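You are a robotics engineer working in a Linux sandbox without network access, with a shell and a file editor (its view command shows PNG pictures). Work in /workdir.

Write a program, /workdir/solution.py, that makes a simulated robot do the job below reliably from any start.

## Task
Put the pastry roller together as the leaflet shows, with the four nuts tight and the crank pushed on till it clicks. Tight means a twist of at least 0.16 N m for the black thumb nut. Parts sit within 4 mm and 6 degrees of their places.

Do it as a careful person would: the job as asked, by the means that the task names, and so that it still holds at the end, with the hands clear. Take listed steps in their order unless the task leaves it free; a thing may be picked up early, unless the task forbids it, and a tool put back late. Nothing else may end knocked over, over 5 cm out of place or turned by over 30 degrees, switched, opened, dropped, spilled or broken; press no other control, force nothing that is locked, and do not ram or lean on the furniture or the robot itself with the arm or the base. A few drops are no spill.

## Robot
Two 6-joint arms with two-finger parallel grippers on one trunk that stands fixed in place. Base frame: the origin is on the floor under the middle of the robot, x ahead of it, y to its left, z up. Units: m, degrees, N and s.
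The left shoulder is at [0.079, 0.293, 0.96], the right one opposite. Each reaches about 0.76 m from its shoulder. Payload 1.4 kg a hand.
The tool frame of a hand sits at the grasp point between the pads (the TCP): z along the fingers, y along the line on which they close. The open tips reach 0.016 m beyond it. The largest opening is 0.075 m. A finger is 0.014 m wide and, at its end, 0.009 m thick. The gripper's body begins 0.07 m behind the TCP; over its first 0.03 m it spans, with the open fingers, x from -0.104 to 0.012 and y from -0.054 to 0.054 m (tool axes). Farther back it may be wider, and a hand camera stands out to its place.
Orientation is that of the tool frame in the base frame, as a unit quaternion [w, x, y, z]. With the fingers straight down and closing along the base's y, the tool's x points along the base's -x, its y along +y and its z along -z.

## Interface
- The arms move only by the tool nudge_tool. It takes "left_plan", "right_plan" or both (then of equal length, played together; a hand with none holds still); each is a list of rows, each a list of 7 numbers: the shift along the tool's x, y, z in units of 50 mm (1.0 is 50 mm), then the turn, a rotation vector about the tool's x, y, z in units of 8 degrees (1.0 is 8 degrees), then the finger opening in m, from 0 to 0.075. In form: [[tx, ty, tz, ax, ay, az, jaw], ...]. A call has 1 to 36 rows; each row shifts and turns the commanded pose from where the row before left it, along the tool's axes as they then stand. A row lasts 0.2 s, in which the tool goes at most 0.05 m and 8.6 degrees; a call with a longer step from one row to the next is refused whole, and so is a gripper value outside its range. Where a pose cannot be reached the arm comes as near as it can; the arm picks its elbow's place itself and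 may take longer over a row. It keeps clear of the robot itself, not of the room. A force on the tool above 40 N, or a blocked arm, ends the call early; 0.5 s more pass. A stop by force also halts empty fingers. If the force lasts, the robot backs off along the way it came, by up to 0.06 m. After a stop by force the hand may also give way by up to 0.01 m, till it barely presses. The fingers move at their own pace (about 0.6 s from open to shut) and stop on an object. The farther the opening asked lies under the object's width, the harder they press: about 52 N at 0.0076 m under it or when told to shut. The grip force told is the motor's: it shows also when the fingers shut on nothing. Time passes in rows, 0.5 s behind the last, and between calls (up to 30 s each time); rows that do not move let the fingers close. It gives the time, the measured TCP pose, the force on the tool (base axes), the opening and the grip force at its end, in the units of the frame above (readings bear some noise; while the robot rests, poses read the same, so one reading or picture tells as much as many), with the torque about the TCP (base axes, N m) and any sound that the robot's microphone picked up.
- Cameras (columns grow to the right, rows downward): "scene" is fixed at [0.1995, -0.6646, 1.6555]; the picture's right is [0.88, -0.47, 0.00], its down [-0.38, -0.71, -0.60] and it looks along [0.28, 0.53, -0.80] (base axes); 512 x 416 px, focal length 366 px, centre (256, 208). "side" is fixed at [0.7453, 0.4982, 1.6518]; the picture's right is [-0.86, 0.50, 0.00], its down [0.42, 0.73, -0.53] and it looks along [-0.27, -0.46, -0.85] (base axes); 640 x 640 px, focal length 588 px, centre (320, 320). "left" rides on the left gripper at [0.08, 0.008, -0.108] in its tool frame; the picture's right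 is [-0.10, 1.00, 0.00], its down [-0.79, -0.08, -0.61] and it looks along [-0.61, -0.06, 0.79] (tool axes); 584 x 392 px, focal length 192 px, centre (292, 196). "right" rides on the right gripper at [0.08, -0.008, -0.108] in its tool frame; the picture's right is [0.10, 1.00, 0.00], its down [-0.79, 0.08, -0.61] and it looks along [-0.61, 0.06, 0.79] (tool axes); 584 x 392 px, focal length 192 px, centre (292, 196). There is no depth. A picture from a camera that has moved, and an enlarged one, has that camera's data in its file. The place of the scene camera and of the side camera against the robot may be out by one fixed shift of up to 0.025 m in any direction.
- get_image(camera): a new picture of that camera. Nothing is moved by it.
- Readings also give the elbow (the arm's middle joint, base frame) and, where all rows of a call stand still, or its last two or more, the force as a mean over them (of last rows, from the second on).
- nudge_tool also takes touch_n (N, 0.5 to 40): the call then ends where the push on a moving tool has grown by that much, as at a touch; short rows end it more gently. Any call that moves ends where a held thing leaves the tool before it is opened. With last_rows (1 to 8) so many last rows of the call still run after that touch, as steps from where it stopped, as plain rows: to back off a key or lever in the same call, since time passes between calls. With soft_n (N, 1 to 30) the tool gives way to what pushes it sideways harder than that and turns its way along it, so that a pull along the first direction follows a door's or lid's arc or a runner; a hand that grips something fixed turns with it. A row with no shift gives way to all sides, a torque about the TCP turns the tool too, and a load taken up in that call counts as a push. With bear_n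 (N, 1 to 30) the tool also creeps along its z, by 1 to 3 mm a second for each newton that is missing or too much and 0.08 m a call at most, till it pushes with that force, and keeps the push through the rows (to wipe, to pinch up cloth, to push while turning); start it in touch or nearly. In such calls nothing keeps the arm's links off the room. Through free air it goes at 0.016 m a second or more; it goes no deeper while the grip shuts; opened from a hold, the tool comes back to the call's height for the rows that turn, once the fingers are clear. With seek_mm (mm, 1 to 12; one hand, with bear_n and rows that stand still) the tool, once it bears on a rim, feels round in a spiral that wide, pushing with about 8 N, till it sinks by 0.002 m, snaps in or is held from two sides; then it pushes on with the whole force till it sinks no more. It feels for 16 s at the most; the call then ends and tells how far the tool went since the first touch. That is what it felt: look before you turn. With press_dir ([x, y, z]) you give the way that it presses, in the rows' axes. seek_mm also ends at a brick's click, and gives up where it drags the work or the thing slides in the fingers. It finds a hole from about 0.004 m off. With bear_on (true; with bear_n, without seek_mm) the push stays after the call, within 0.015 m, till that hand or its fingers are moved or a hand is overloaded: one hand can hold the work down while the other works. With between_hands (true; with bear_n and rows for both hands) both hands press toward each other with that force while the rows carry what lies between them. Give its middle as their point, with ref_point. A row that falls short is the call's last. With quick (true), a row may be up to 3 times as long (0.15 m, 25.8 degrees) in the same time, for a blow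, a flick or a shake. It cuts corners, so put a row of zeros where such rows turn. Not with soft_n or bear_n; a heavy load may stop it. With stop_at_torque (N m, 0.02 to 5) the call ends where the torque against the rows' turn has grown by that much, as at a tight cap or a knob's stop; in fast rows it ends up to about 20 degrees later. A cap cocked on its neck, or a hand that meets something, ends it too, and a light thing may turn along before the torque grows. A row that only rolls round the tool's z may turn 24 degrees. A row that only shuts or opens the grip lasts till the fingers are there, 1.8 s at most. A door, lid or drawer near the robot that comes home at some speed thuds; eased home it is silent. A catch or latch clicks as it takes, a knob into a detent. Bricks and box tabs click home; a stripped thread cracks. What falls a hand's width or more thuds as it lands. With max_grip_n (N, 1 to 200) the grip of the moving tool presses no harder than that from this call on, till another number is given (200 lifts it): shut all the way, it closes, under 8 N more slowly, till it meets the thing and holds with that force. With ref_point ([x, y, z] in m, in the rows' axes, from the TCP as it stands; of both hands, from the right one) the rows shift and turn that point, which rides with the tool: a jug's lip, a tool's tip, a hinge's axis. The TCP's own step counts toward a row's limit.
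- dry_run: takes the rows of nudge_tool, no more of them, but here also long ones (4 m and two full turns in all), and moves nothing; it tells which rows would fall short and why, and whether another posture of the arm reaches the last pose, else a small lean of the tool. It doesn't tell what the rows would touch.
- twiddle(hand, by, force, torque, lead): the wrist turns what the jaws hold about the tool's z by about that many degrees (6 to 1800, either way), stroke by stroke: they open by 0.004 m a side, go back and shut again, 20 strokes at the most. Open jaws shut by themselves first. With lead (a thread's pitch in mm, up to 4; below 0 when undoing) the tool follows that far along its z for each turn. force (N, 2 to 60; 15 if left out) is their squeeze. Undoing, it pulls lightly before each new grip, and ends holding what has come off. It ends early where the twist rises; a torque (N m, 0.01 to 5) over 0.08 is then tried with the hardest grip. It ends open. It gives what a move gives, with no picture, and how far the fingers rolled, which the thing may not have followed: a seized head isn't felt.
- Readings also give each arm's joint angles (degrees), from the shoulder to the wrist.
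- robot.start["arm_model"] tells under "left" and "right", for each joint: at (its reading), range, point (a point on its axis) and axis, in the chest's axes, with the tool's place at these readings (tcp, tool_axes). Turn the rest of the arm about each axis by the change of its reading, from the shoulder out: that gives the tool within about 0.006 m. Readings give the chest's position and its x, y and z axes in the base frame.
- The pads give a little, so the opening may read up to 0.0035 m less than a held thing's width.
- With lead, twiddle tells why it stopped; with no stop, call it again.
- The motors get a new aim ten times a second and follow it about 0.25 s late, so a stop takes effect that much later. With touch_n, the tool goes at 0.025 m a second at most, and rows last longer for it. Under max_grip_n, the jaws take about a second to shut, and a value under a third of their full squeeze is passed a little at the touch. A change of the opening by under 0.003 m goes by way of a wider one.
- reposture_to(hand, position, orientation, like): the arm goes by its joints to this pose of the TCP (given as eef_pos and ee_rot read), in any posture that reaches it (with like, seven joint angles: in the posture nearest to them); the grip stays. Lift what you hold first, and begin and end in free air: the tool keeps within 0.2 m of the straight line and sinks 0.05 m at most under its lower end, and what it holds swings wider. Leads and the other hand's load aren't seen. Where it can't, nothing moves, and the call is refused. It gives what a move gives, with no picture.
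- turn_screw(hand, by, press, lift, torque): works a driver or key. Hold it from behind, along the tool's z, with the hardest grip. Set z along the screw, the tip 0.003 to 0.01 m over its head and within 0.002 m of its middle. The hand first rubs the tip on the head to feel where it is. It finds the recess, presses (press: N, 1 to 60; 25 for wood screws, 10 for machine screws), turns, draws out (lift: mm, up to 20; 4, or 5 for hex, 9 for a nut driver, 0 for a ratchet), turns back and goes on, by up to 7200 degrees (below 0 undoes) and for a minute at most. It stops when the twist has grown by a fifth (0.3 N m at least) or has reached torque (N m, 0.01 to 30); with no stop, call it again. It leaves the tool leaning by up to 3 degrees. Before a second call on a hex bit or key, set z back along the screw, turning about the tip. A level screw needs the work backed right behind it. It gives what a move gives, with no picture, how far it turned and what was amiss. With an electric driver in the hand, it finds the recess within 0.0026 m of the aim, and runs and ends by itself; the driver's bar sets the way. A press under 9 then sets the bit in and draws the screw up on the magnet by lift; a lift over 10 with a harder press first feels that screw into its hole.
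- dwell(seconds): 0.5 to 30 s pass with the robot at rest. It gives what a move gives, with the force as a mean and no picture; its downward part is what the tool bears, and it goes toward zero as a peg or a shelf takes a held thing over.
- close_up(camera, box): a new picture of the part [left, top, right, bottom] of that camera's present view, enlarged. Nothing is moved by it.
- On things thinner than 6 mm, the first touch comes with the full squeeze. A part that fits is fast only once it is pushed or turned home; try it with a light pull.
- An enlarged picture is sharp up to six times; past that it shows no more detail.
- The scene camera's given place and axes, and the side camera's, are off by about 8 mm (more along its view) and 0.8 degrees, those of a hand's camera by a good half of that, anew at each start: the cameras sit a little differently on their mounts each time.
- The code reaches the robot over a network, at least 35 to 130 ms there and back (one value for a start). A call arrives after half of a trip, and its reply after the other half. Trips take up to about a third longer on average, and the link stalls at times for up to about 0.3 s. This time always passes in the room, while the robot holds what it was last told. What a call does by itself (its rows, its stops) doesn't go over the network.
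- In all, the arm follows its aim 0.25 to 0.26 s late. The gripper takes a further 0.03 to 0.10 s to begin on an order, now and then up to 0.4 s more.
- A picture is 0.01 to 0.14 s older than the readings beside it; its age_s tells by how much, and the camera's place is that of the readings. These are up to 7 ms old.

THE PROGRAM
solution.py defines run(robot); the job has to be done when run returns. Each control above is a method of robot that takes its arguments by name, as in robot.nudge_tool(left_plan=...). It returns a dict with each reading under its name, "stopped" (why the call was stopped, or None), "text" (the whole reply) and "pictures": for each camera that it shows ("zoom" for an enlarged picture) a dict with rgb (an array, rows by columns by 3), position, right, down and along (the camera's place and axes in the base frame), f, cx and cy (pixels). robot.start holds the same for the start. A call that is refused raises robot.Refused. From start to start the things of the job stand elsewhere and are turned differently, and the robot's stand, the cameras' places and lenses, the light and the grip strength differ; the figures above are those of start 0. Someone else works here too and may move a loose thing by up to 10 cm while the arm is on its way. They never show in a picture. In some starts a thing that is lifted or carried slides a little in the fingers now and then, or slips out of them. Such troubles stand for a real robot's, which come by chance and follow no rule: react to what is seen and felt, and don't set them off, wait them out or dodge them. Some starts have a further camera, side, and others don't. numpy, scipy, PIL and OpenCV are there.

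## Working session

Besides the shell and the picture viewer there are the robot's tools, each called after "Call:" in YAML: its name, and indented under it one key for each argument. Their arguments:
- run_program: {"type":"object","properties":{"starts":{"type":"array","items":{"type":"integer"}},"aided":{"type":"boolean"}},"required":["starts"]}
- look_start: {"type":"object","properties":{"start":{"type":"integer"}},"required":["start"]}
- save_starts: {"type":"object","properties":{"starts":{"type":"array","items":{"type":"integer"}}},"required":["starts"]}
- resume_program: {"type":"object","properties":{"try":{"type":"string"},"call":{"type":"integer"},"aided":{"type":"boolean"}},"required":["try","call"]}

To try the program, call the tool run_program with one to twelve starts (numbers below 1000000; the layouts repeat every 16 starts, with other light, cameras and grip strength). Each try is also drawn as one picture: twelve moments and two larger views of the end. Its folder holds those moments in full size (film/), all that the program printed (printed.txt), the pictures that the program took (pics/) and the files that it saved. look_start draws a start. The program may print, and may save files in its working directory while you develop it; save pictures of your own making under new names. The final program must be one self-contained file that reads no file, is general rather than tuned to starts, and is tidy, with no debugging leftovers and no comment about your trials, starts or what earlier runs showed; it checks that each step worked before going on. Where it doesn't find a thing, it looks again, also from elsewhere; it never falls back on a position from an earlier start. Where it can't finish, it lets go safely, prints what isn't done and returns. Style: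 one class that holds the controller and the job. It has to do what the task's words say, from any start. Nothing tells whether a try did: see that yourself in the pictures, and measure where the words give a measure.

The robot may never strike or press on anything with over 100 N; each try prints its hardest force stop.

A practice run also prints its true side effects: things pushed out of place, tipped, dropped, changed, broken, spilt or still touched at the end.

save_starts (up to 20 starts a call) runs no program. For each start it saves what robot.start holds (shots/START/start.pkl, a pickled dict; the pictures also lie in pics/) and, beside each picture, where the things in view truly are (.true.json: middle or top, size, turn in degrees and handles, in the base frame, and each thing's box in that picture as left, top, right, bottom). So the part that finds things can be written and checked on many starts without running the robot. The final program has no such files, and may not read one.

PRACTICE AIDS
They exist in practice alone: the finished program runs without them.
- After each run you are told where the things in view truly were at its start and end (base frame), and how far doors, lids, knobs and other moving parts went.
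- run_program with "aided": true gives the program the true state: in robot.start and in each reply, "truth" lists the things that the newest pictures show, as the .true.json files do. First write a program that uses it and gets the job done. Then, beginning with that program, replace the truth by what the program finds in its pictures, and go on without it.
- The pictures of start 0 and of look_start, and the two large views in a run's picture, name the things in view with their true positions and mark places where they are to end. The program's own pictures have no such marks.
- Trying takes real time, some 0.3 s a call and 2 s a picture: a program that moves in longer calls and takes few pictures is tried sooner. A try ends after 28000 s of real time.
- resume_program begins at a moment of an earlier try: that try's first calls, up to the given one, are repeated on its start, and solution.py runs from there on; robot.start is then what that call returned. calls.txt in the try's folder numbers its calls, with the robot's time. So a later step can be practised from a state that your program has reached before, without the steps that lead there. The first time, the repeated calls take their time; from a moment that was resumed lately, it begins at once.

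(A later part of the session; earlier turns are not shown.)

```bash
cd /workdir && cat src/e_plan.py src/h_crank.py src/i_job.py
```

```text
    # -------------------------------------------------------------------------------- planning

    @staticmethod
    def dread(arm, q):
        """How near some joint angles are to those in which the present step went wrong."""
        return sum((np.exp(-(norm(q - mishap, axis=-1) / 20) ** 2) for mishap in arm.mishaps), 0 * q[..., 0])

    def rate(self, arm, tools, gaps, floors, costs, relief, moves=LIFT, drop=0.0, least=2, closing=None):
        """Chooses from each row of tool poses the cheapest, counting reach and clearance in.

        The moves have to be within reach as well, with the least leeway.  Gives the costs (infinite
        where none will do), the columns, and how much higher the tool has to stop (up to the drop).
        """
        size = tools.shape[:2]
        gaps, floors, costs = (np.broadcast_to(a, size).copy() for a in (gaps, floors, costs))
        tips = (tools[..., 2, :] @ [0, 0, 16 * MM, 1] - np.abs(tools[..., 2, 0]) * 7 * MM
                - np.abs(tools[..., 2, 1]) * (gaps / 2 + 5 * MM)) - floors - 2.4 * MM
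        live = np.nonzero(np.isfinite(costs) & (tools[..., 2, 2] < -0.5) & (tips > -drop))
        room = np.zeros(size)
        for part in zip(*(np.array_split(index, 1 + len(index) // 20000) for index in live)):
            q = self.joints(arm, moves[:, None] @ tools[part])
            room[part] = leeway(q).min(0)
            costs[part] += 5 * self.dread(arm, q).max(0)
        costs += np.where(room > least, ramp(room, 14, -10) * 8, np.inf) + 3 * ramp(tips, 4.6 * MM, 0)
        costs += 5 * np.arccos(np.clip(-tools[..., 2, 2], -1, 1)) ** 2
        best = Record(costs=np.full(size[0], np.inf), columns=np.zeros(size[0], int),
                      lifts=np.zeros(size[0]))
        order, width = np.argsort(costs), 50 if size[0] == 1 else 1
        level = moves[:2][moves[:2, 2, 3] < MM]
        for first in range(0, min(size[1], 2000 if size[0] == 1 else 64), width):
            rows, ranks = np.nonzero(np.take_along_axis(costs, order[:, first:first + width], 1)
                                     < best.costs[:, None] - (first > 4 * width) * 3)
            columns = order[rows, first + ranks]
            q = self.joints(arm, level[:, None] @ tools[rows, columns])
            lifts = np.maximum(self.shortfall(arm, relief, q, gaps[rows, columns]).max(0),
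                               -tips[rows, columns, None]).clip(0)
            if closing is not None:
                fingers = hand_skin(closing.widths[columns])[:, len(PALM_SKIN):]
                lifts = np.maximum(lifts, self.sunk(closing.relief, act(
                    tools[rows, columns], fingers))[:, [0, 0, 1, 1]])
            totals = (costs[rows, columns][:, None] + [7, 2, 0.6, 0]
                      + np.where(lifts > drop, np.inf, lifts / 0.006))
            for row, column, total, lift in zip(rows, columns, totals, lifts):
                if total.min() < best.costs[row]:
                    best.costs[row], best.columns[row] = total.min(), column
                    best.lifts[row] = lift[total.argmin()]
        return best

    def rate_places(self, arm, kind, places, hold, relief, least=2):
        """For each of the holds: the best of the places to put a part."""
        return self.rate(arm, places.poses @ hold.poses[:, None], hold.widths[:, None] + places.room,
                         act(places.poses, SHAPES[kind].corners)[..., 2].min(1),
                         places.costs + hold.costs[:, None], relief, places.moves, places.drop, least)

    def plan_pick(self, arm, thing, places, relief, near=None):
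        """The cheapest grasp by which the arm can take a thing and put it to one of the places;
        preferably near a given pose."""
        poses = thing.pose @ spins(thing.kind)
        hold = holds(thing.kind, poses)
        onward = self.rate_places(arm, thing.kind, places, hold, relief).costs
        # A far part may have to be taken askew; the closing fingers then turn it.
        askew = len(poses) == 1
        spin, index, yaw, roll, room = grid(
            np.arange(len(poses)), np.flatnonzero(np.isfinite(onward)),
            (0, 15, -15, 30, -30, 45, -45) if askew else [0],
            [0] if "roller" in thing.kind else (0, 8, -8, 16, -16, 24, -24), (12 * MM, 20 * MM))
        if not len(index):
            return Record(cost=np.inf)
        pads = poses[spin] @ hold.poses[index] @ shift(z=PAD)
        centres = shift(*origin(pads).T)
        tilts = twist(np.c_[np.zeros((len(roll), 3)), unit(np.cross(EZ, pads[:, :3, 1])) * roll[:, None]])
        tools = centres @ turn(Z, yaw) @ tilts @ inv(centres) @ pads @ shift(z=-PAD)
        gaps = np.minimum(0.075, hold.widths[index] / np.cos(np.radians(yaw)) + room
                          + 0.02 * np.tan(np.radians(np.abs(yaw) + np.abs(roll) / 2)))
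        costs = onward[index] + np.abs(yaw) / 5 + np.abs(roll) / 2 - room / 0.008
        eyes = origin(tools @ arm.mount) + HOVER
        costs += 8 * hidden(TRUNK.planes[:1], centre_of(thing), eyes)
        if near is not None:
            distance, angle = apart(near, tools)
            costs += np.minimum(3, distance / 0.01 + angle / 10)
        caution = 2.5 * MM * min(thing.misses, 2)
        closing = Record(relief=self.relief(-1, thing) + caution, widths=hold.widths[index])
        best = self.rate(arm, tools[None], gaps, act(thing.pose, thing.body.corners)[:, 2].min(),
                         costs, relief + caution, closing=closing)
        k = best.columns[0]
        return Record(cost=best.costs[0], arm=arm, thing=thing, places=places, tool=tools[k],
                      gap=gaps[k], width=hold.widths[index[k]], skew=abs(yaw[k]) + abs(roll[k]),
                      grip=inv(spins(thing.kind)[spin[k]] @ hold.poses[index[k]]))

    def plan_place(self, arm, places):
        """The pose in which to let go of the load, at the cheapest of the places, or None."""
        hold = Record(poses=inv(arm.grip)[None], widths=np.array([arm.width]), costs=np.zeros(1))
        best = self.rate_places(arm, arm.load.kind, places, hold, self.relief(floor=-1), 0.3)
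        if np.isfinite(best.costs[0]):
            return shift(z=best.lifts[0]) @ places.poses[best.columns[0]]

    def places_of(self, seat):
        moves = shift(*np.outer(seat.way_in, [0, 1]))
        if seat.kind == "nut":
            moves = np.r_[moves, seat.pose @ turn(Z, [40, -40]) @ inv(seat.pose)]
        return Record(poses=self.base.pose @ seat.poses, costs=seat.costs,
                      moves=self.base.pose @ moves @ inv(self.base.pose), drop=seat.drop,
                      room=0 if seat.kind == "crank" else SEAT_ROOM)

    def stands(self, thing, places, relief, turns):
        """Free places on the table where a thing lies so many turns from upright, with the cost
        of going on from there to its places."""
        kind = thing.kind
        rest = next(way for way, count in [resting(thing), *rests(kind)] if count == turns)
        x, y, yaw = grid(np.arange(0.22, 0.6, 0.015), np.arange(-0.6, 0.6, 0.015),
                         np.arange(0, 360, 15) if kind != "nut" or turns else [0])
        poses = shift(x, y, self.ground(x, y)) @ turn(Z, yaw) @ rest
        i, j = map_cells(act(poses, thing.body.skin[::max(1, len(thing.body.skin) // 50)]))
        costs = np.where((self.level[i, j] & (relief[i, j, 2] < self.table())).all(1), 0, np.inf)
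        costs += 2 * (relief[i, j, 3] > self.table()).any(1)
        for end in (thing.pose, places.poses[0]):
            costs += 2 * (norm(origin(poses - end)[:, :2], axis=1) / 0.3) ** 2
        chosen = np.argsort(costs - self.dice.gumbel(0, 2.5, len(costs)))[:200]
        poses, costs = poses[chosen], costs[chosen] + 6 * thing.regrasps
        places = self.stands(thing, places, relief, turns - 1) if turns else places
        hold, onward = holds(kind, rest @ spins(kind)), []
        tools = poses[:, None, None] @ spins(kind)[::2, None] @ hold.poses
        tools = tools.reshape(len(poses), -1, 4, 4)
        for arm in self.arms:
            ahead = self.rate_places(arm, kind, places, hold, relief).costs
            onward.append(self.rate(arm, tools, np.resize(hold.widths, tools.shape[1]) + 0.02,
                                    self.table(), np.resize(ahead, tools.shape[1]), relief).costs)
        costs = costs + np.min(onward, 0)
        best = np.argsort(costs)[:len(costs) // (2 if len(spins(kind)) > 1 else 1)]
        return Record(poses=(poses[best, None] @ twins(kind)).reshape(-1, 4, 4), moves=LIFT,
                      costs=np.repeat(costs[best], len(twins(kind))), drop=8 * MM,
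                      room=STAND_ROOM)

    def detours(self, thing, places, relief):
        """Yields stands where a thing lies a turn nearer to upright, then ones where it lies as
        it does now."""
        turns = resting(thing)[1]
        for count in range(max(0, turns - 1), turns + 1):
            yield self.stands(thing, places, relief, count)

    def ground(self, x, y):
        """The height of the table, or of a tray's floor."""
        points, heights = np.c_[x, y, 0 * x], self.table() + 0 * x
        for tray in self.loose("tray"):
            within = (np.abs(act(inv(tray.pose), points)) < TRAY * MM)[:, :2].all(1)
            heights = heights + TRAY_FLOOR * MM * within
        return heights

    def plan_fetch(self, things, places):
        """The best grasp of any of the things, for their places or else for a stand on the way."""
        relief = self.relief(floor=-1)
        plans = [self.plan_pick(arm, thing, places, relief) for thing in things for arm in self.arms]
        for thing in things if min(plan.cost for plan in plans) > DETOUR else ():
            for stands in self.detours(thing, places, relief):
                plans += [self.plan_pick(arm, thing, stands, relief) for arm in self.arms]
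                if min(plan.cost for plan in plans[-2:]) < np.inf:
                    break
        return min(plans, key=lambda plan: plan.cost)

    def plan_drag(self, thing):
        """The level shift that best takes a thing to open ground within easy reach."""
        angles, lengths = grid(np.arange(0, 360, 15), (0.03, 0.06, 0.09))
        pulls, points = turn(Z, angles)[:, :3, 0] * lengths[:, None], act(thing.pose, thing.body.skin)
        swept = points + np.linspace(0, 1, 16)[:, None, None, None] * pulls[:, None]
        heights, ends = self.relief(-1, thing)[map_cells(swept)], swept[-1].mean(1)
        blocked = (heights[..., 0] > swept[..., Z] + 4 * MM).mean(-1)
        reach = norm(ends[:, None, :2] - np.array([*SHOULDER.values()])[:, :2], axis=2).min(1)
        slender = np.ptp(points[:, Z]) / np.ptp(points @ unit(pulls).T, axis=0)
        costs = (200 * (blocked.max(0) - blocked[0]) + 8 * (heights[-1, ..., 3] > self.table()).mean(-1)
                 + ((reach - 0.4) / 0.08) ** 2 + 10 * ramp(slender, 1, 1.6)
                 + 50 * ((ends[:, X] < 0.23) | (np.abs(ends[:, Y]) > 0.6)))
        return pulls[np.argmin(costs - self.dice.gumbel(0, 0.3, len(costs)))]

    # ----------------------------------------------------------------------------------- crank

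    def push_crank(self, arm):
        """Bears on the hub straight along the shaft, ever harder and with a slight wobble, till a
        click is heard or the machine gives way; then takes the push back."""
        aim, hub, axis = arm.aim, self.pose(arm) @ arm.grip, self.base.pose[:3, X]
        slopes = (origin(self.pose(arm, arm.q + 0.01 * np.eye(6)) @ arm.grip) - origin(hub)) / 0.01
        newton = np.degrees(np.degrees(slopes @ -axis) / STIFFNESS)
        tilts = np.c_[np.zeros((9, 4)), origin(spiral(2.0, 9, turns=1))[:, :2]]
        wobble = self.reach(arm, hub @ twist(tilts) @ inv(arm.grip))
        for force in range(0, 21, 3):
            if self.clicked or origin(hub - self.pose(arm) @ arm.grip) @ axis > 0.018:
                break
            forces = np.linspace(force, force + 9, 9).clip(None, force + 3)[:, None]
            if not self.send(arm, aim + forces * newton + (wobble - wobble[0]) * (force > 0)):
                return
        self.send(arm, np.linspace(arm.aim, aim, 5))

    def start_crank(self, arm, seat):
        """Slides the crank on the shaft and pushes it home. A loose crank would fall, so it is only
        let go if it has clicked or does not come off again."""
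        self.clicked = False
        for _ in range(2):
            entered, _ = self.enter(arm, seat)
            self.push_crank(arm)
            if not self.clicked:
                clear = shift(*self.base.pose[:3, :3] @ seat.way_in) @ entered
                self.glide(arm, clear, 0.006, entered, rest=1)
                if apart(self.pose(arm), clear)[0] < 0.012:
                    continue
                self.ease(arm)
            return self.release(arm, HOVER, 7 * MM)
        raise Setback("the crank does not click")

    def confirm_crank(self, crank, seat):
        spot = origin(self.base.pose @ seat.pose @ shift(0.04))
        self.look_at(self.nearer_arm(spot), spot, 0.26)
        if self.seating(crank, seat)[X] > 2.5 * MM and not self.clicked:
            raise Setback("the crank is not home", crank)

    # --------------------------------------------------------------------------------- the job

    def recover(self, setback, seat):
        """Gets back to empty hands and a true picture of the workplace."""
        if self.attempt:
            self.attempt[0].mishaps.append(self.attempt[1])
        if setback.thing is not None:
            setback.thing.missing, setback.thing.seat, setback.thing.home = True, None, False
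        for arm in self.arms:
            if arm.load is not None and not self.holding(arm):
                arm.load.pose, arm.load.missing = self.pose(arm) @ arm.grip, True
                arm.load = None
            self.back_off(arm)
        for arm in self.arms:
            if arm.load is not None:
                self.set_down(arm, self.places_of(seat))
        if self.base.missing:
            self.find_base(self.nearer_arm(origin(self.base.pose)))
        place = self.base.pose @ seat.pose
        for thing in self.loose(seat.kind):
            if thing.missing:
                self.refind(thing, self.base.pose @ seat.landings)
                offset = np.abs(origin(inv(place) @ thing.pose))
                threaded = seat.kind in (*BLOCKS, "nut") and offset[:Z].max() < 5 * MM
                there = self.clicked if seat.kind == "crank" else threaded or offset.max() < 3 * MM
                if there and not thing.misses:
                    thing.seat = seat.pose

    def make_way(self, seat):
        """Moves those parts for a seat aside that the machine would shut in as it grows."""
        places, coming = self.places_of(seat), LEAFLET[:FIRST_STEP[seat.kind]]
        for thing in self.loose(seat.kind):
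            if thing.regrasps > 1 or norm(origin(thing.pose - self.base.pose)) > 0.22:
                continue
            reliefs = self.relief(-1), self.relief(-1, coming=coming)
            now, later = (min(self.plan_pick(arm, thing, places, relief).cost for arm in self.arms)
                          for relief in reliefs)
            if later > max(DETOUR, now + 6):
                thing.regrasps += 1
                stands = self.stands(thing, places, reliefs[1], resting(thing)[1])
                plan = self.approach([thing], stands)
                self.pick(plan)
                self.set_down(plan.arm, places, [stands])

    def install(self, seat):
        """Puts a part on the machine, unless it is there already, and makes it fast."""
        begin, finish = {"nut": (self.start_nut, self.tighten),
                         "crank": (self.start_crank, self.confirm_crank)}.get(
                             seat.kind, (self.insert, self.confirm))
        thing = next((t for t in self.things if t.seat is seat.pose), None)
        if thing is None:
            arm = self.fetch(seat)
            thing = arm.load
            begin(arm, seat)
            thing.seat = seat.pose
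        finish(thing, seat)
        thing.home, thing.pose = True, self.base.pose @ thing.seat

    def persist(self, task, seat):
        """Does a task for a seat, and begins anew after each setback."""
        setback = self.attempt = None
        for arm in self.arms:
            arm.mishaps = []
        for _ in range(8):
            try:
                if setback:
                    self.recover(setback, seat)
                return task(seat)
            except Setback as error:
                setback = error
        raise setback

    def put_away(self, arm):
        """Puts the load on a free spot, or else lowers it till it touches and lets go."""
        try:
            self.set_down(arm, self.places_of(LEAFLET[FIRST_STEP[arm.load.kind]]))
        except Setback:
            self.glide(arm, shift(z=-0.25) @ self.pose(arm), touch_n=8)
            self.release(arm, HOVER)

    def retire(self):
        """Empties the hands and takes them away from the machine."""
        for arm in self.arms:
            with suppress(Setback):
                self.back_off(arm)
                if self.holding(arm):
                    self.put_away(arm)
        for arm in self.arms:
            with suppress(Setback):
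                self.drive(arm, self.rest_joints(arm), self.relief())

    def work(self):
        """Does the whole job, or says what is left of it."""
        steps = list(LEAFLET)
        try:
            self.calibrate()
            self.survey()
            for number in FIRST_STEP.values():
                self.persist(self.make_way, LEAFLET[number])
            while steps:
                self.persist(self.install, steps[0])
                del steps[0]
        except (Setback, self.robot.Refused, np.linalg.LinAlgError) as error:
            left = Counter(step.kind for step in steps)
            print(f"Stopped because {error}. Not done:",
                  ", ".join(f"{count} x {kind}" for kind, count in left.items()))
        self.retire()
```

```bash
cd /workdir && cat src/d_ctl.py | sed -n 1,420p
```

```text
# ------------------------------------------------------------------------------- the workplace

TABLE = 0.74                                 # first guess; the base's own height corrects it
BENCH = (0.15, 0.78, -0.68, 0.70)            # where parts are looked for: x0, x1, y0, y1
CELL, MAP_CORNER, MAP_SIZE = 2 * MM, np.array([-0.2, -0.9]), (580, 900)
MARGINS = np.array([1.5, 5, 12, 24]) * MM    # the grades of clearance
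PACES = np.array([10, 10, 15, 25, 38]) * MM    # the length of a row at each of them
TRUNK = shape(box((-100, -420, 0), (160, 420, 876), step=None),
              *[rod((60, y, 0), (60, y, 1000), 52, step=None) for y in (300, -300)])
# The robot itself keeps these balls around its hand (x, y, z, radius) off a box around its trunk.
GUARD_BALLS = np.array([(x, y * side, z, radius) for side in (1, -1) for x, y, z, radius in (
    (2, 56, -32, 41), (-15, 38, -87, 55), (-116, 63, -66, 30), (87, 6, -147, 42))]) * MM
GUARD_BOX = np.array([0.132, 0.42, 0.87])
KIT = {"cap": 2, "lower bearing": 2, "riser": 2, "pan": 1, "middle bearing": 2, "short roller": 2,
       "crank": 1, "nut": 4, "feed table": 1}    # both rollers look like the short one from afar
LIKELY, FOUND, PLAIN, SURE = 0.3, 0.36, 0.45, 0.55    # merits of a part that is found in pictures
HOVER = 0.045 * EZ                           # from where a lying part is approached
LIFT = shift(*np.outer(HOVER, [0, 1]))
SEAT_ROOM, STAND_ROOM = 10 * MM, 20 * MM     # how far the fingers open to let go
DETOUR = 16                                  # the cost above which a regrasp is considered
STRAIN = 30                                  # the cost above which a far part is drawn nearer
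STROKE, STROKE_STEP = 210, 3                 # the longest turn of a nut in one grip, and its steps
THREAD, NUT_GAP = 1.25 * MM, 44 * MM
TIGHT = 0.36                                 # N m as read; well over the 0.16 N m that are asked for
NO_BLOCKS = np.zeros((0, 12, 4))


class Setback(Exception):
    """A step did not work out; the thing, if one is named, has to be looked for anew."""

    def __init__(self, message, thing=None):
        super().__init__(message)
        self.thing = thing


def thing_at(kind, pose):
    """A thing in the workplace.

    Once it is built in, its seat is its pose in the base's frame; it is home when that is checked.
    """
    return Record(kind=kind, body=SHAPES[kind], pose=pose, seat=None, home=False, misses=0,
                  regrasps=0, astray=False, missing=False)


def centre_of(thing):
    return act(thing.pose, thing.body.skin).mean(0)


def resting(thing):
    """The way in which a thing lies, and the turns that set it upright."""
    return max(rests(thing.kind), key=lambda way: abs(way[0][2, :3] @ thing.pose[2, :3] + 0.01))


def map_cells(points):
    """Where points lie in a map of the workplace."""
    cells = ((points[..., :2] - MAP_CORNER) / CELL + 0.5).astype(int)
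    return cells[..., 0].clip(0, MAP_SIZE[0] - 1), cells[..., 1].clip(0, MAP_SIZE[1] - 1)


class Assembler:
    """The controller of both arms and the job that they do."""

    def __init__(self, robot):
        self.robot = robot
        count = len(ARM_ERRORS)
        self.state = np.r_[np.zeros(2 * count), 0.42, 0, TABLE, 0]
        self.doubt = np.diag(np.r_[ARM_ERRORS, ARM_ERRORS, 0.3, 0.3, 0.03, 90] ** 2)
        self.arms = [Record(name=name, slots=slice(k * count, (k + 1) * count), way=np.zeros(6),
                            stickiness=np.full(6, 0.9), jaw=0.075, load=None, grip=None, mount=None,
                            white=np.ones(3), mishaps=[])
                     for k, name in enumerate(SIDE)]
        self.base = thing_at("base", None)
        self.base.missing = True
        self.things, self.dice = [], np.random.default_rng(0)
        self.far, self.level, self.clicked, self.attempt = 0.62, None, False, None
        self.read(robot.start)
        for arm in self.arms:
            arm.aim = arm.q

    # -------------------------------------------------------------------------------- the arms

    def read(self, reply):
        self.reply = reply
        self.clicked |= "snap" in str(reply.get("heard"))
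        for arm in self.arms:
            a, mirror = reply[arm.name + "_joint angles"], -SIDE[arm.name]
            arm.q = np.array([mirror * a[0], a[1], a[3], a[4], mirror * (a[5] - 90), mirror * a[6]])
            arm.gap = reply[arm.name + "_finger_gap"]

    def pose(self, arm, q=None):
        return true_pose(arm.name, arm.q if q is None else q, self.state[arm.slots])

    def joints(self, arm, pose):
        return true_joints(arm.name, pose, self.state[arm.slots])

    def send(self, arm, aims, **options):
        """Plays a row for each of the aims, or more if it is far; tells whether all of them ran."""
        aims = np.r_[[arm.aim], np.clip(aims, JOINT_LOW - OVERRUN, JOINT_HIGH + OVERRUN)]
        poses = forward(arm.name, aims)[0]
        length, angle = apart(poses[:-1], poses[1:])
        excess = np.maximum(length / 0.046, angle / 8)
        aims = np.concatenate([np.linspace(a, b, 2 + int(count))[1:]
                               for a, b, count in zip(aims, aims[1:], excess)])
        for part in np.split(aims, range(36, len(aims), 36)):
            poses = forward(arm.name, np.r_[[arm.aim], part])[0]
            rows = untwist(inv(poses[:-1]) @ poses[1:]) / np.repeat([0.05, 8], 3)
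            plan = [[*row, float(arm.jaw)] for row in rows.tolist()]
            try:
                self.read(self.robot.nudge_tool(**{arm.name + "_plan": plan}, **options))
            except self.robot.Refused as refusal:
                raise Setback(f"a move was refused ({refusal})") from refusal
            arm.aim = part[-1]
            if self.reply["stopped"] or "out of reach" in self.reply["text"]:
                if not self.reply["stopped"]:
                    self.relax(arm)
                arm.aim, arm.way = arm.q, np.zeros(6)
                return False
        return True

    def relax(self, arm):
        """Takes back an aim that the arm could not reach."""
        position, orientation, like = (self.reply[arm.name + key]
                                       for key in ("_eef_pos", "_ee_rot", "_joint angles"))
        with suppress(self.robot.Refused):
            self.read(self.robot.reposture_to(hand=arm.name, position=position,
                                              orientation=orientation, like=like))

    @staticmethod
    def lag(arm, q):
        return friction(q) * arm.stickiness * arm.way

    def follow(self, arm, path, pace=0.035, rest=0, **options):
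        """Moves along a path of joint angles at a pace (m a row), leading the joints' friction."""
        path = np.array(path)
        tools = forward(arm.name, path)[0]
        length, angle = apart(tools[:-1], tools[1:])
        pace = np.broadcast_to(pace, len(path))[1:]
        clock = np.r_[0, np.cumsum(np.maximum(length / pace, angle / np.minimum(6.3, 400 * pace)))]
        ticks = np.linspace(0, clock[-1], int(np.ceil(clock[-1] + 1e-6)) + 1)[1:]
        if len(ticks) > 3:
            ticks = np.r_[ticks[:-1], clock[-1] - 0.3, clock[-1]]
        rows = np.stack([np.interp(ticks, clock, joint) for joint in path.T], 1)
        offset = arm.aim - path[0] - self.lag(arm, path[0])
        aims, turning = [], path[0]
        for q in rows:
            moves = (q - turning) * arm.way > 0
            moves |= np.abs(q - turning) > 0.07
            arm.way = np.where(moves, np.sign(q - turning), arm.way)
            turning = np.where(moves, q, turning)
            aims.append(turning + offset + self.lag(arm, turning))
        return self.send(arm, aims + aims[-1:] * rest, **options)

    def reach(self, arm, poses):
        """Joint angles for some poses; the tool leans outward where it has to."""
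        swing, leans = self.joints(arm, poses)[:, 0], np.arange(0, 30, 0.5)[:, None]
        leaning = turn(Z, swing) @ turn(Y, -leans) @ turn(Z, -swing) @ poses
        leaning[..., :3, 3] = origin(poses)
        q = self.joints(arm, leaning)
        best = (slack(q).clip(None, 0) - 0.1 * leans).argmax(0)
        return q[best, np.arange(len(poses))].clip(JOINT_LOW, JOINT_HIGH)

    def straight(self, arm, start, goal):
        distance, angle = apart(start, goal)
        count = 2 + int(max(distance / 0.005, angle / 2))
        return np.r_[[self.joints(arm, start)],
                     self.reach(arm, between(start, goal, np.linspace(0, 1, count)[1:]))]

    def legs(self, arm, poses):
        return np.concatenate([self.straight(arm, a, b) for a, b in zip(poses, poses[1:])])

    def glide(self, arm, goal, pace=0.015, start=None, **options):
        """Moves the tool along a straight line."""
        start = self.pose(arm) if start is None else start
        return self.follow(arm, self.straight(arm, start, goal), pace, **options)

    def settle(self, arm, goal, within, way=np.zeros(3), tries=4):
        """Corrects the tool's pose in free air till the readings agree with the goal; a joint that
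        turns back shows by its overshoot how much friction it has."""
        for _ in range(tries):
            before = arm.way
            if miss(self.pose(arm), goal, way) < within or not self.glide(arm, goal):
                break
            overshoot = (arm.q - self.reach(arm, goal[None])[0]) * (arm.way - before) / 2
            arm.stickiness = np.clip(arm.stickiness - 0.25 * overshoot / friction(arm.q), 0.4, 1.25)

    def ease(self, arm):
        """Takes the strain off the arm without moving it."""
        self.send(arm, np.linspace(arm.aim, arm.q + self.lag(arm, arm.q), 5))

    def set_jaws(self, arm, opening):
        arm.jaw = opening
        self.send(arm, np.tile(arm.aim, (2 + int(abs(opening - arm.gap) / 0.03), 1)))

    # ----------------------------------------------------------------------------- clear paths

    def standing(self, without=None):
        return [t for t in self.things
                if t is not without and not any(t is arm.load for arm in self.arms)]

    def relief(self, floor=0.025, without=None, coming=()):
        """Height maps of the workplace, one for each grade of clearance; the coming seats count
        as filled."""
        standing = self.standing(without) + [thing_at(s.kind, self.base.pose @ s.pose) for s in coming]
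        bodies = [(t.body, t.pose) for t in standing] + [(TRUNK, np.eye(4))]
        solids = [act(pose, corners) for body, pose in bodies for corners in body.solids]
        heights = np.zeros(MAP_SIZE, np.float32)
        for corners in sorted(solids, key=lambda c: c[:, 2].max()):
            cells = np.round((corners[:, 1::-1] - MAP_CORNER[::-1]) / CELL * 16).astype(np.int32)
            cv2.fillConvexPoly(heights, cv2.convexHull(cells), float(corners[:, 2].max()), shift=4)
        # Beyond the farthest part stand other things, the tall leaflet among them.
        self.far = max([self.far] + [act(t.pose, t.body.corners)[:, 0].max() for t in standing])
        beyond = MAP_CORNER[0] + CELL * np.arange(MAP_SIZE[0])[:, None] - self.far - 0.025
        heights = np.maximum(heights, self.table() + np.maximum(
            0.16 if self.level is None else floor, np.where(beyond > 0, 2.5 * beyond, -1)))
        discs = [cv2.getStructuringElement(cv2.MORPH_ELLIPSE, (2 * int(m / CELL) + 1,) * 2)
                 for m in MARGINS]
        return np.stack([cv2.dilate(heights.astype(np.float32), disc) + margin
                         for disc, margin in zip(discs, MARGINS)], -1)

    def table(self):
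        return self.state[-2]

    @staticmethod
    def sunk(relief, points):
        """How deep a cloud of points lies in each of the height maps."""
        return (relief[map_cells(points)] - points[..., 2:]).max(-2)

    def shortfall(self, arm, relief, q, gap, load=None):
        """How much higher hand, forearm and load (points in the tool's frame) have to be for
        each grade of clearance."""
        read, elbow, wrist = forward(arm.name, q)
        forearm = wrist[..., None, :] + np.linspace(0, 0.8, 18)[:, None] * (elbow - wrist)[..., None, :]
        hand = act(self.pose(arm, q), hand_skin(gap) if load is None else np.r_[hand_skin(gap), load])
        rims = self.table() + 0.014 - hand[..., :len(PALM_SKIN), 2].min(-1, keepdims=True)
        beyond = np.abs(act(read, GUARD_BALLS[:, :3])) - GUARD_BOX
        overhang = (GUARD_BALLS[:, 3:] + MARGINS) ** 2 - (beyond[..., :2].clip(0) ** 2).sum(-1)[..., None]
        guard = np.where(overhang > 0, np.sqrt(np.abs(overhang)) - beyond[..., 2:], -1).max(-2)
        return np.maximum(np.maximum(self.sunk(relief, hand), np.maximum(guard, rims)),
                          self.sunk(relief, forearm - 0.035 * EZ)[..., [2, 2, 3, 3]])

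    def clearance(self, *arguments):
        """How many of the margins are kept; 0 is a collision."""
        return (self.shortfall(*arguments) < 0).sum(-1)

    def load_skin(self, arm):
        return None if arm.load is None else act(arm.grip, arm.load.body.skin)

    def back_off(self, arm, gap=0.0):
        """Lifts the hand straight up till it is clear of everything, also when opened to the gap."""
        for _ in range(5):
            if self.clearance(arm, self.relief(), arm.q, max(arm.gap, gap), self.load_skin(arm)) > 1:
                break
            self.glide(arm, shift(z=0.03) @ self.pose(arm))

    def open_freely(self, arm, gap):
        if gap > arm.gap + 3 * MM:
            self.back_off(arm, gap)
        self.set_jaws(arm, gap)

    def route(self, arm, goal, relief):
        """The lowest clear path to the goal's joint angles, and the clearance along it."""
        gap, load = max(arm.gap, arm.jaw), self.load_skin(arm)
        ends, best = to_polar(np.array([arm.q, goal])), (-np.inf, None, None)
        reach = UPPER_ARM + FOREARM - 0.004
        for tilt, rise, pull in zip(*grid((0, 12, 24), (-1, 0, 0.03, 0.06, 0.1, 0.15, 0.21), (0, 0.06))):
            if best[0] > (-100 if tilt else -1):
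                break
            vias = ends - [0, pull, 0, tilt, 0, 0]
            vias[:, 2] = np.maximum(vias[:, 2], min(0.38, ends[:, 2].max() + rise))
            vias[:, 1] = np.clip(vias[:, 1], 0.14, np.sqrt(reach ** 2 - vias[:, 2] ** 2))
            corners = [ends[0], *(vias if rise >= 0 or pull else []), ends[1]]
            path = [ends[:1]]
            for a, b in zip(corners, corners[1:]):
                count = 1 + int(norm((b - a) * [0.008, 1, 1, 0.004, 0.004, 0.002]) / 0.011)
                path.append(np.linspace(a, b, count + 1)[1:])
            limits = np.minimum(JOINT_LOW, arm.q), np.maximum(JOINT_HIGH, arm.q)
            path = np.clip(from_polar(np.concatenate(path)), *limits)
            grades = self.clearance(arm, relief, path, gap, load)
            places = origin(self.pose(arm, path))
            wanted = np.minimum(*(grades[k] + norm(places - places[k], axis=1) // 0.035
                                  for k in (0, -1))).clip(0, len(MARGINS))
            merit = -np.sum(np.maximum(0, wanted - grades) * np.where(grades, 1, 100))
            if merit > best[0]:
                best = merit, path, grades
        return best[1:] if best[0] > -100 else (None, None)

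    def travel(self, arm, goal, relief=None):
        """Takes the arm to the goal's joint angles, the other one being out of the way."""
        for other in self.arms:
            if other is not arm and np.abs(other.q - self.rest_joints(other)).max() > 12:
                self.drive(other, self.rest_joints(other), self.relief())
        return self.drive(arm, goal, self.relief() if relief is None else relief)

    def drive(self, arm, goal, relief):
        path, grades = self.route(arm, goal, relief)
        if path is None:
            return False
        strides = norm(np.diff(origin(self.pose(arm, path)), axis=0), axis=1)
        braking = 0.01 + 0.3 * (strides.sum() - np.r_[0, np.cumsum(strides)])
        if not self.follow(arm, path, np.minimum(PACES[grades], braking), rest=1):
            return False
        if arm.load is None:
            arm.aim = (arm.aim + arm.q + self.lag(arm, arm.q)) / 2
        return True

    @staticmethod
    def rest_joints(arm):
        return np.array([50 * SIDE[arm.name], -10, 112, 74, 0, 0])

    # -------------------------------------------------------------------------------- pictures

    def expose(self, arm, box):
        """The data of a new picture, and the camera's place on the hand by the last readings."""
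        reply = (self.robot.get_image(camera=arm.name) if box is None else
                 self.robot.close_up(camera=arm.name, box=[float(b) for b in box]))
        data = next(iter(reply["pictures"].values()))
        camera = shift(*data["position"])
        camera[:3, :3] = np.c_[data["right"], data["down"], data["along"]]
        return data, twist(untwist(inv(forward(arm.name, arm.q)[0]) @ camera))

    def photo(self, arm, box=None):
        """A picture of the arm's camera, enlarged to the box if one is given; it is taken anew
        if the arm still sways."""
        data, mount = self.expose(arm, box)
        if arm.mount is None:
            arm.mount = arm.nominal = mount
            arm.f, arm.size = data["f"], np.shape(data["rgb"])[1::-1]
        for _ in range(3):
            if apart(mount, arm.nominal)[0] > 2.5 * MM:
                self.read(self.robot.dwell(seconds=1.5))
                data, mount = self.expose(arm, box)
        rgb = np.asarray(data["rgb"])
        return self.register(Record(
            arm=arm, q=arm.q, gap=arm.gap, rgb=rgb, f=data["f"], white=arm.white, colours=None,
            centre=np.array([data["cx"], data["cy"]]) - 0.5,
            smooth=cv2.GaussianBlur(rgb.astype(np.float32), (0, 0), 0.7)))

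    def register(self, picture):
        """Places a picture by the present calibration."""
        picture.tool = self.pose(picture.arm, picture.q)
        picture.pose = picture.tool @ picture.arm.mount
        picture.blocks = np.concatenate([planes_at(PALM, picture.tool)[:2]] + [
            planes_at(FINGER, picture.tool @ finger) for finger in finger_poses(picture.gap)]
            + [TRUNK.planes[:1]])
        return picture

    def photo_of(self, arm, points, border=0.02):
        """A picture enlarged to just show the points with a border around them."""
        size = np.array(arm.size)
        camera = Record(pose=self.pose(arm) @ arm.mount, f=arm.f, centre=size / 2)
        padded = points[:, None] + border * np.r_[AXES, -AXES]
        pixels = project(camera, padded.reshape(-1, 3)).clip(0, size)
        half = size / 2 * np.clip((np.ptp(pixels, axis=0) / size).max(), 1 / 6, 1)
        middle = np.clip((pixels.min(0) + pixels.max(0)) / 2, half, size - half)
        return self.photo(arm, np.r_[middle - half, middle + half] if half[0] < 0.48 * size[0] else None)

    def viewpoints(self, arm, target, distance, relief):
        """Yields joint angles from which the camera looks down on the target, best first."""
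        yaw, pitch, roll, farther = grid(np.arange(-120, 121, 15), np.arange(-40, 51, 7.5),
                                         (-30, -20, -10, 0, 10, 20, 30), (1, 1.2))
        sight = np.array([-0.19, 0, 0.98])
        tools = (shift(*target) @ hanging(yaw, pitch, roll)
                 @ shift(*(-origin(arm.mount) - np.outer(farther * distance, sight)).T))
        q = self.joints(arm, tools)
        slant = np.degrees(np.arccos(-tools[:, 2, :3] @ sight))
        cost = (0.7 * np.abs(slant - 15) + 0.2 * np.abs(yaw) + 0.2 * np.abs(roll) + 40 * farther
                + 0.05 * np.abs(q - arm.q).max(1)
                + 50 * hidden(TRUNK.planes[:1], target - 0.025 * EX, origin(tools @ arm.mount)))
        usable = np.flatnonzero(slack(q) > 3)
        for k in usable[np.argsort(cost[usable])][:400]:
            if self.clearance(arm, relief, q[k], max(arm.gap, arm.jaw), self.load_skin(arm)) > 3:
                yield q[k], cost[k]

    def look_at(self, arm, target, distance, unlike=()):
        """Brings the camera over the target, in a posture unlike the given ones."""
        relief = self.relief()
        views = self.viewpoints(arm, target, distance, relief)
        if len(unlike):
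            views = sorted(views, key=lambda view: view[1] - min(
                min(50, norm((view[0] - q) * [1, 1, 1, 1, 1, 0.5])) for q in unlike))
        return any(self.travel(arm, q, relief) for (q, _), _ in zip(views, range(4)))

    # ----------------------------------------------------------------------------- calibration

    def calibrate_mount(self, arm):
        """Finds the camera's place on the hand from the fingers, and its colour cast."""
        picture = self.photo(arm, (146, 150, 438, 346))
        picture.blocks, fingers = NO_BLOCKS, fingers_shape(arm.gap)
        doubt = spread(np.array([4, 4, 8]), 0.3, inv(arm.mount))
        starts = arm.mount[:3, :3] @ np.array(grid((-6, 0, 6), (-6, 0, 6), (-6, 6))) * MM
        best = max((fit(fingers, start, [picture], doubt, (3, 1.5, 0.7, 0.3), mean=picture.tool)
                    for start in picture.tool @ shift(*starts)), key=lambda found: found.score)
        if best.score > 0.5:
            arm.mount = inv(best.pose) @ picture.pose
        backs = np.stack(grid([7 * MM], (arm.gap / 2 + 6 * MM) * np.array([1, -1]),
                              np.linspace(-35, -15, 20) * MM), 1)
        grey = np.median(sample(picture.smooth, project(picture, act(best.pose, backs))[None])[0], 0)
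        arm.white = (grey / grey.mean()).astype(np.float32)
        return best.score > 0.5

    def base_pose(self, state):
        return shift(*np.moveaxis(state[..., -4:-1], -1, 0)) @ turn(Z, state[..., -1])

    def machine(self):
        """The base and the blocks on it as one body, and the solids that may hide it."""
        built = [t for t in self.things if t.home and t.kind in BLOCKS]
        return (combined([(self.base.body, np.eye(4))] + [(t.body, t.seat) for t in built]),
                self.blocks(self.base, *built))

    def sight_base(self, pictures, widths=(3, 1.5, 0.7, 0.4), start=None, least=0.3):
        """Fits the base in pictures from one posture and updates the calibration with that.

        Gives the fit, with the base's pose as the hand has to take it in this posture.
        """
        arm, q = pictures[0].arm, pictures[0].q
        tool, base = self.register(pictures[0]).tool, self.base_pose(self.state)
        for picture in pictures[1:]:
            self.register(picture)
        nudges = np.r_[ARM_ERRORS, ARM_ERRORS, MM, MM, MM, 1] * 0.01
        states = self.state + np.diag(nudges)
```

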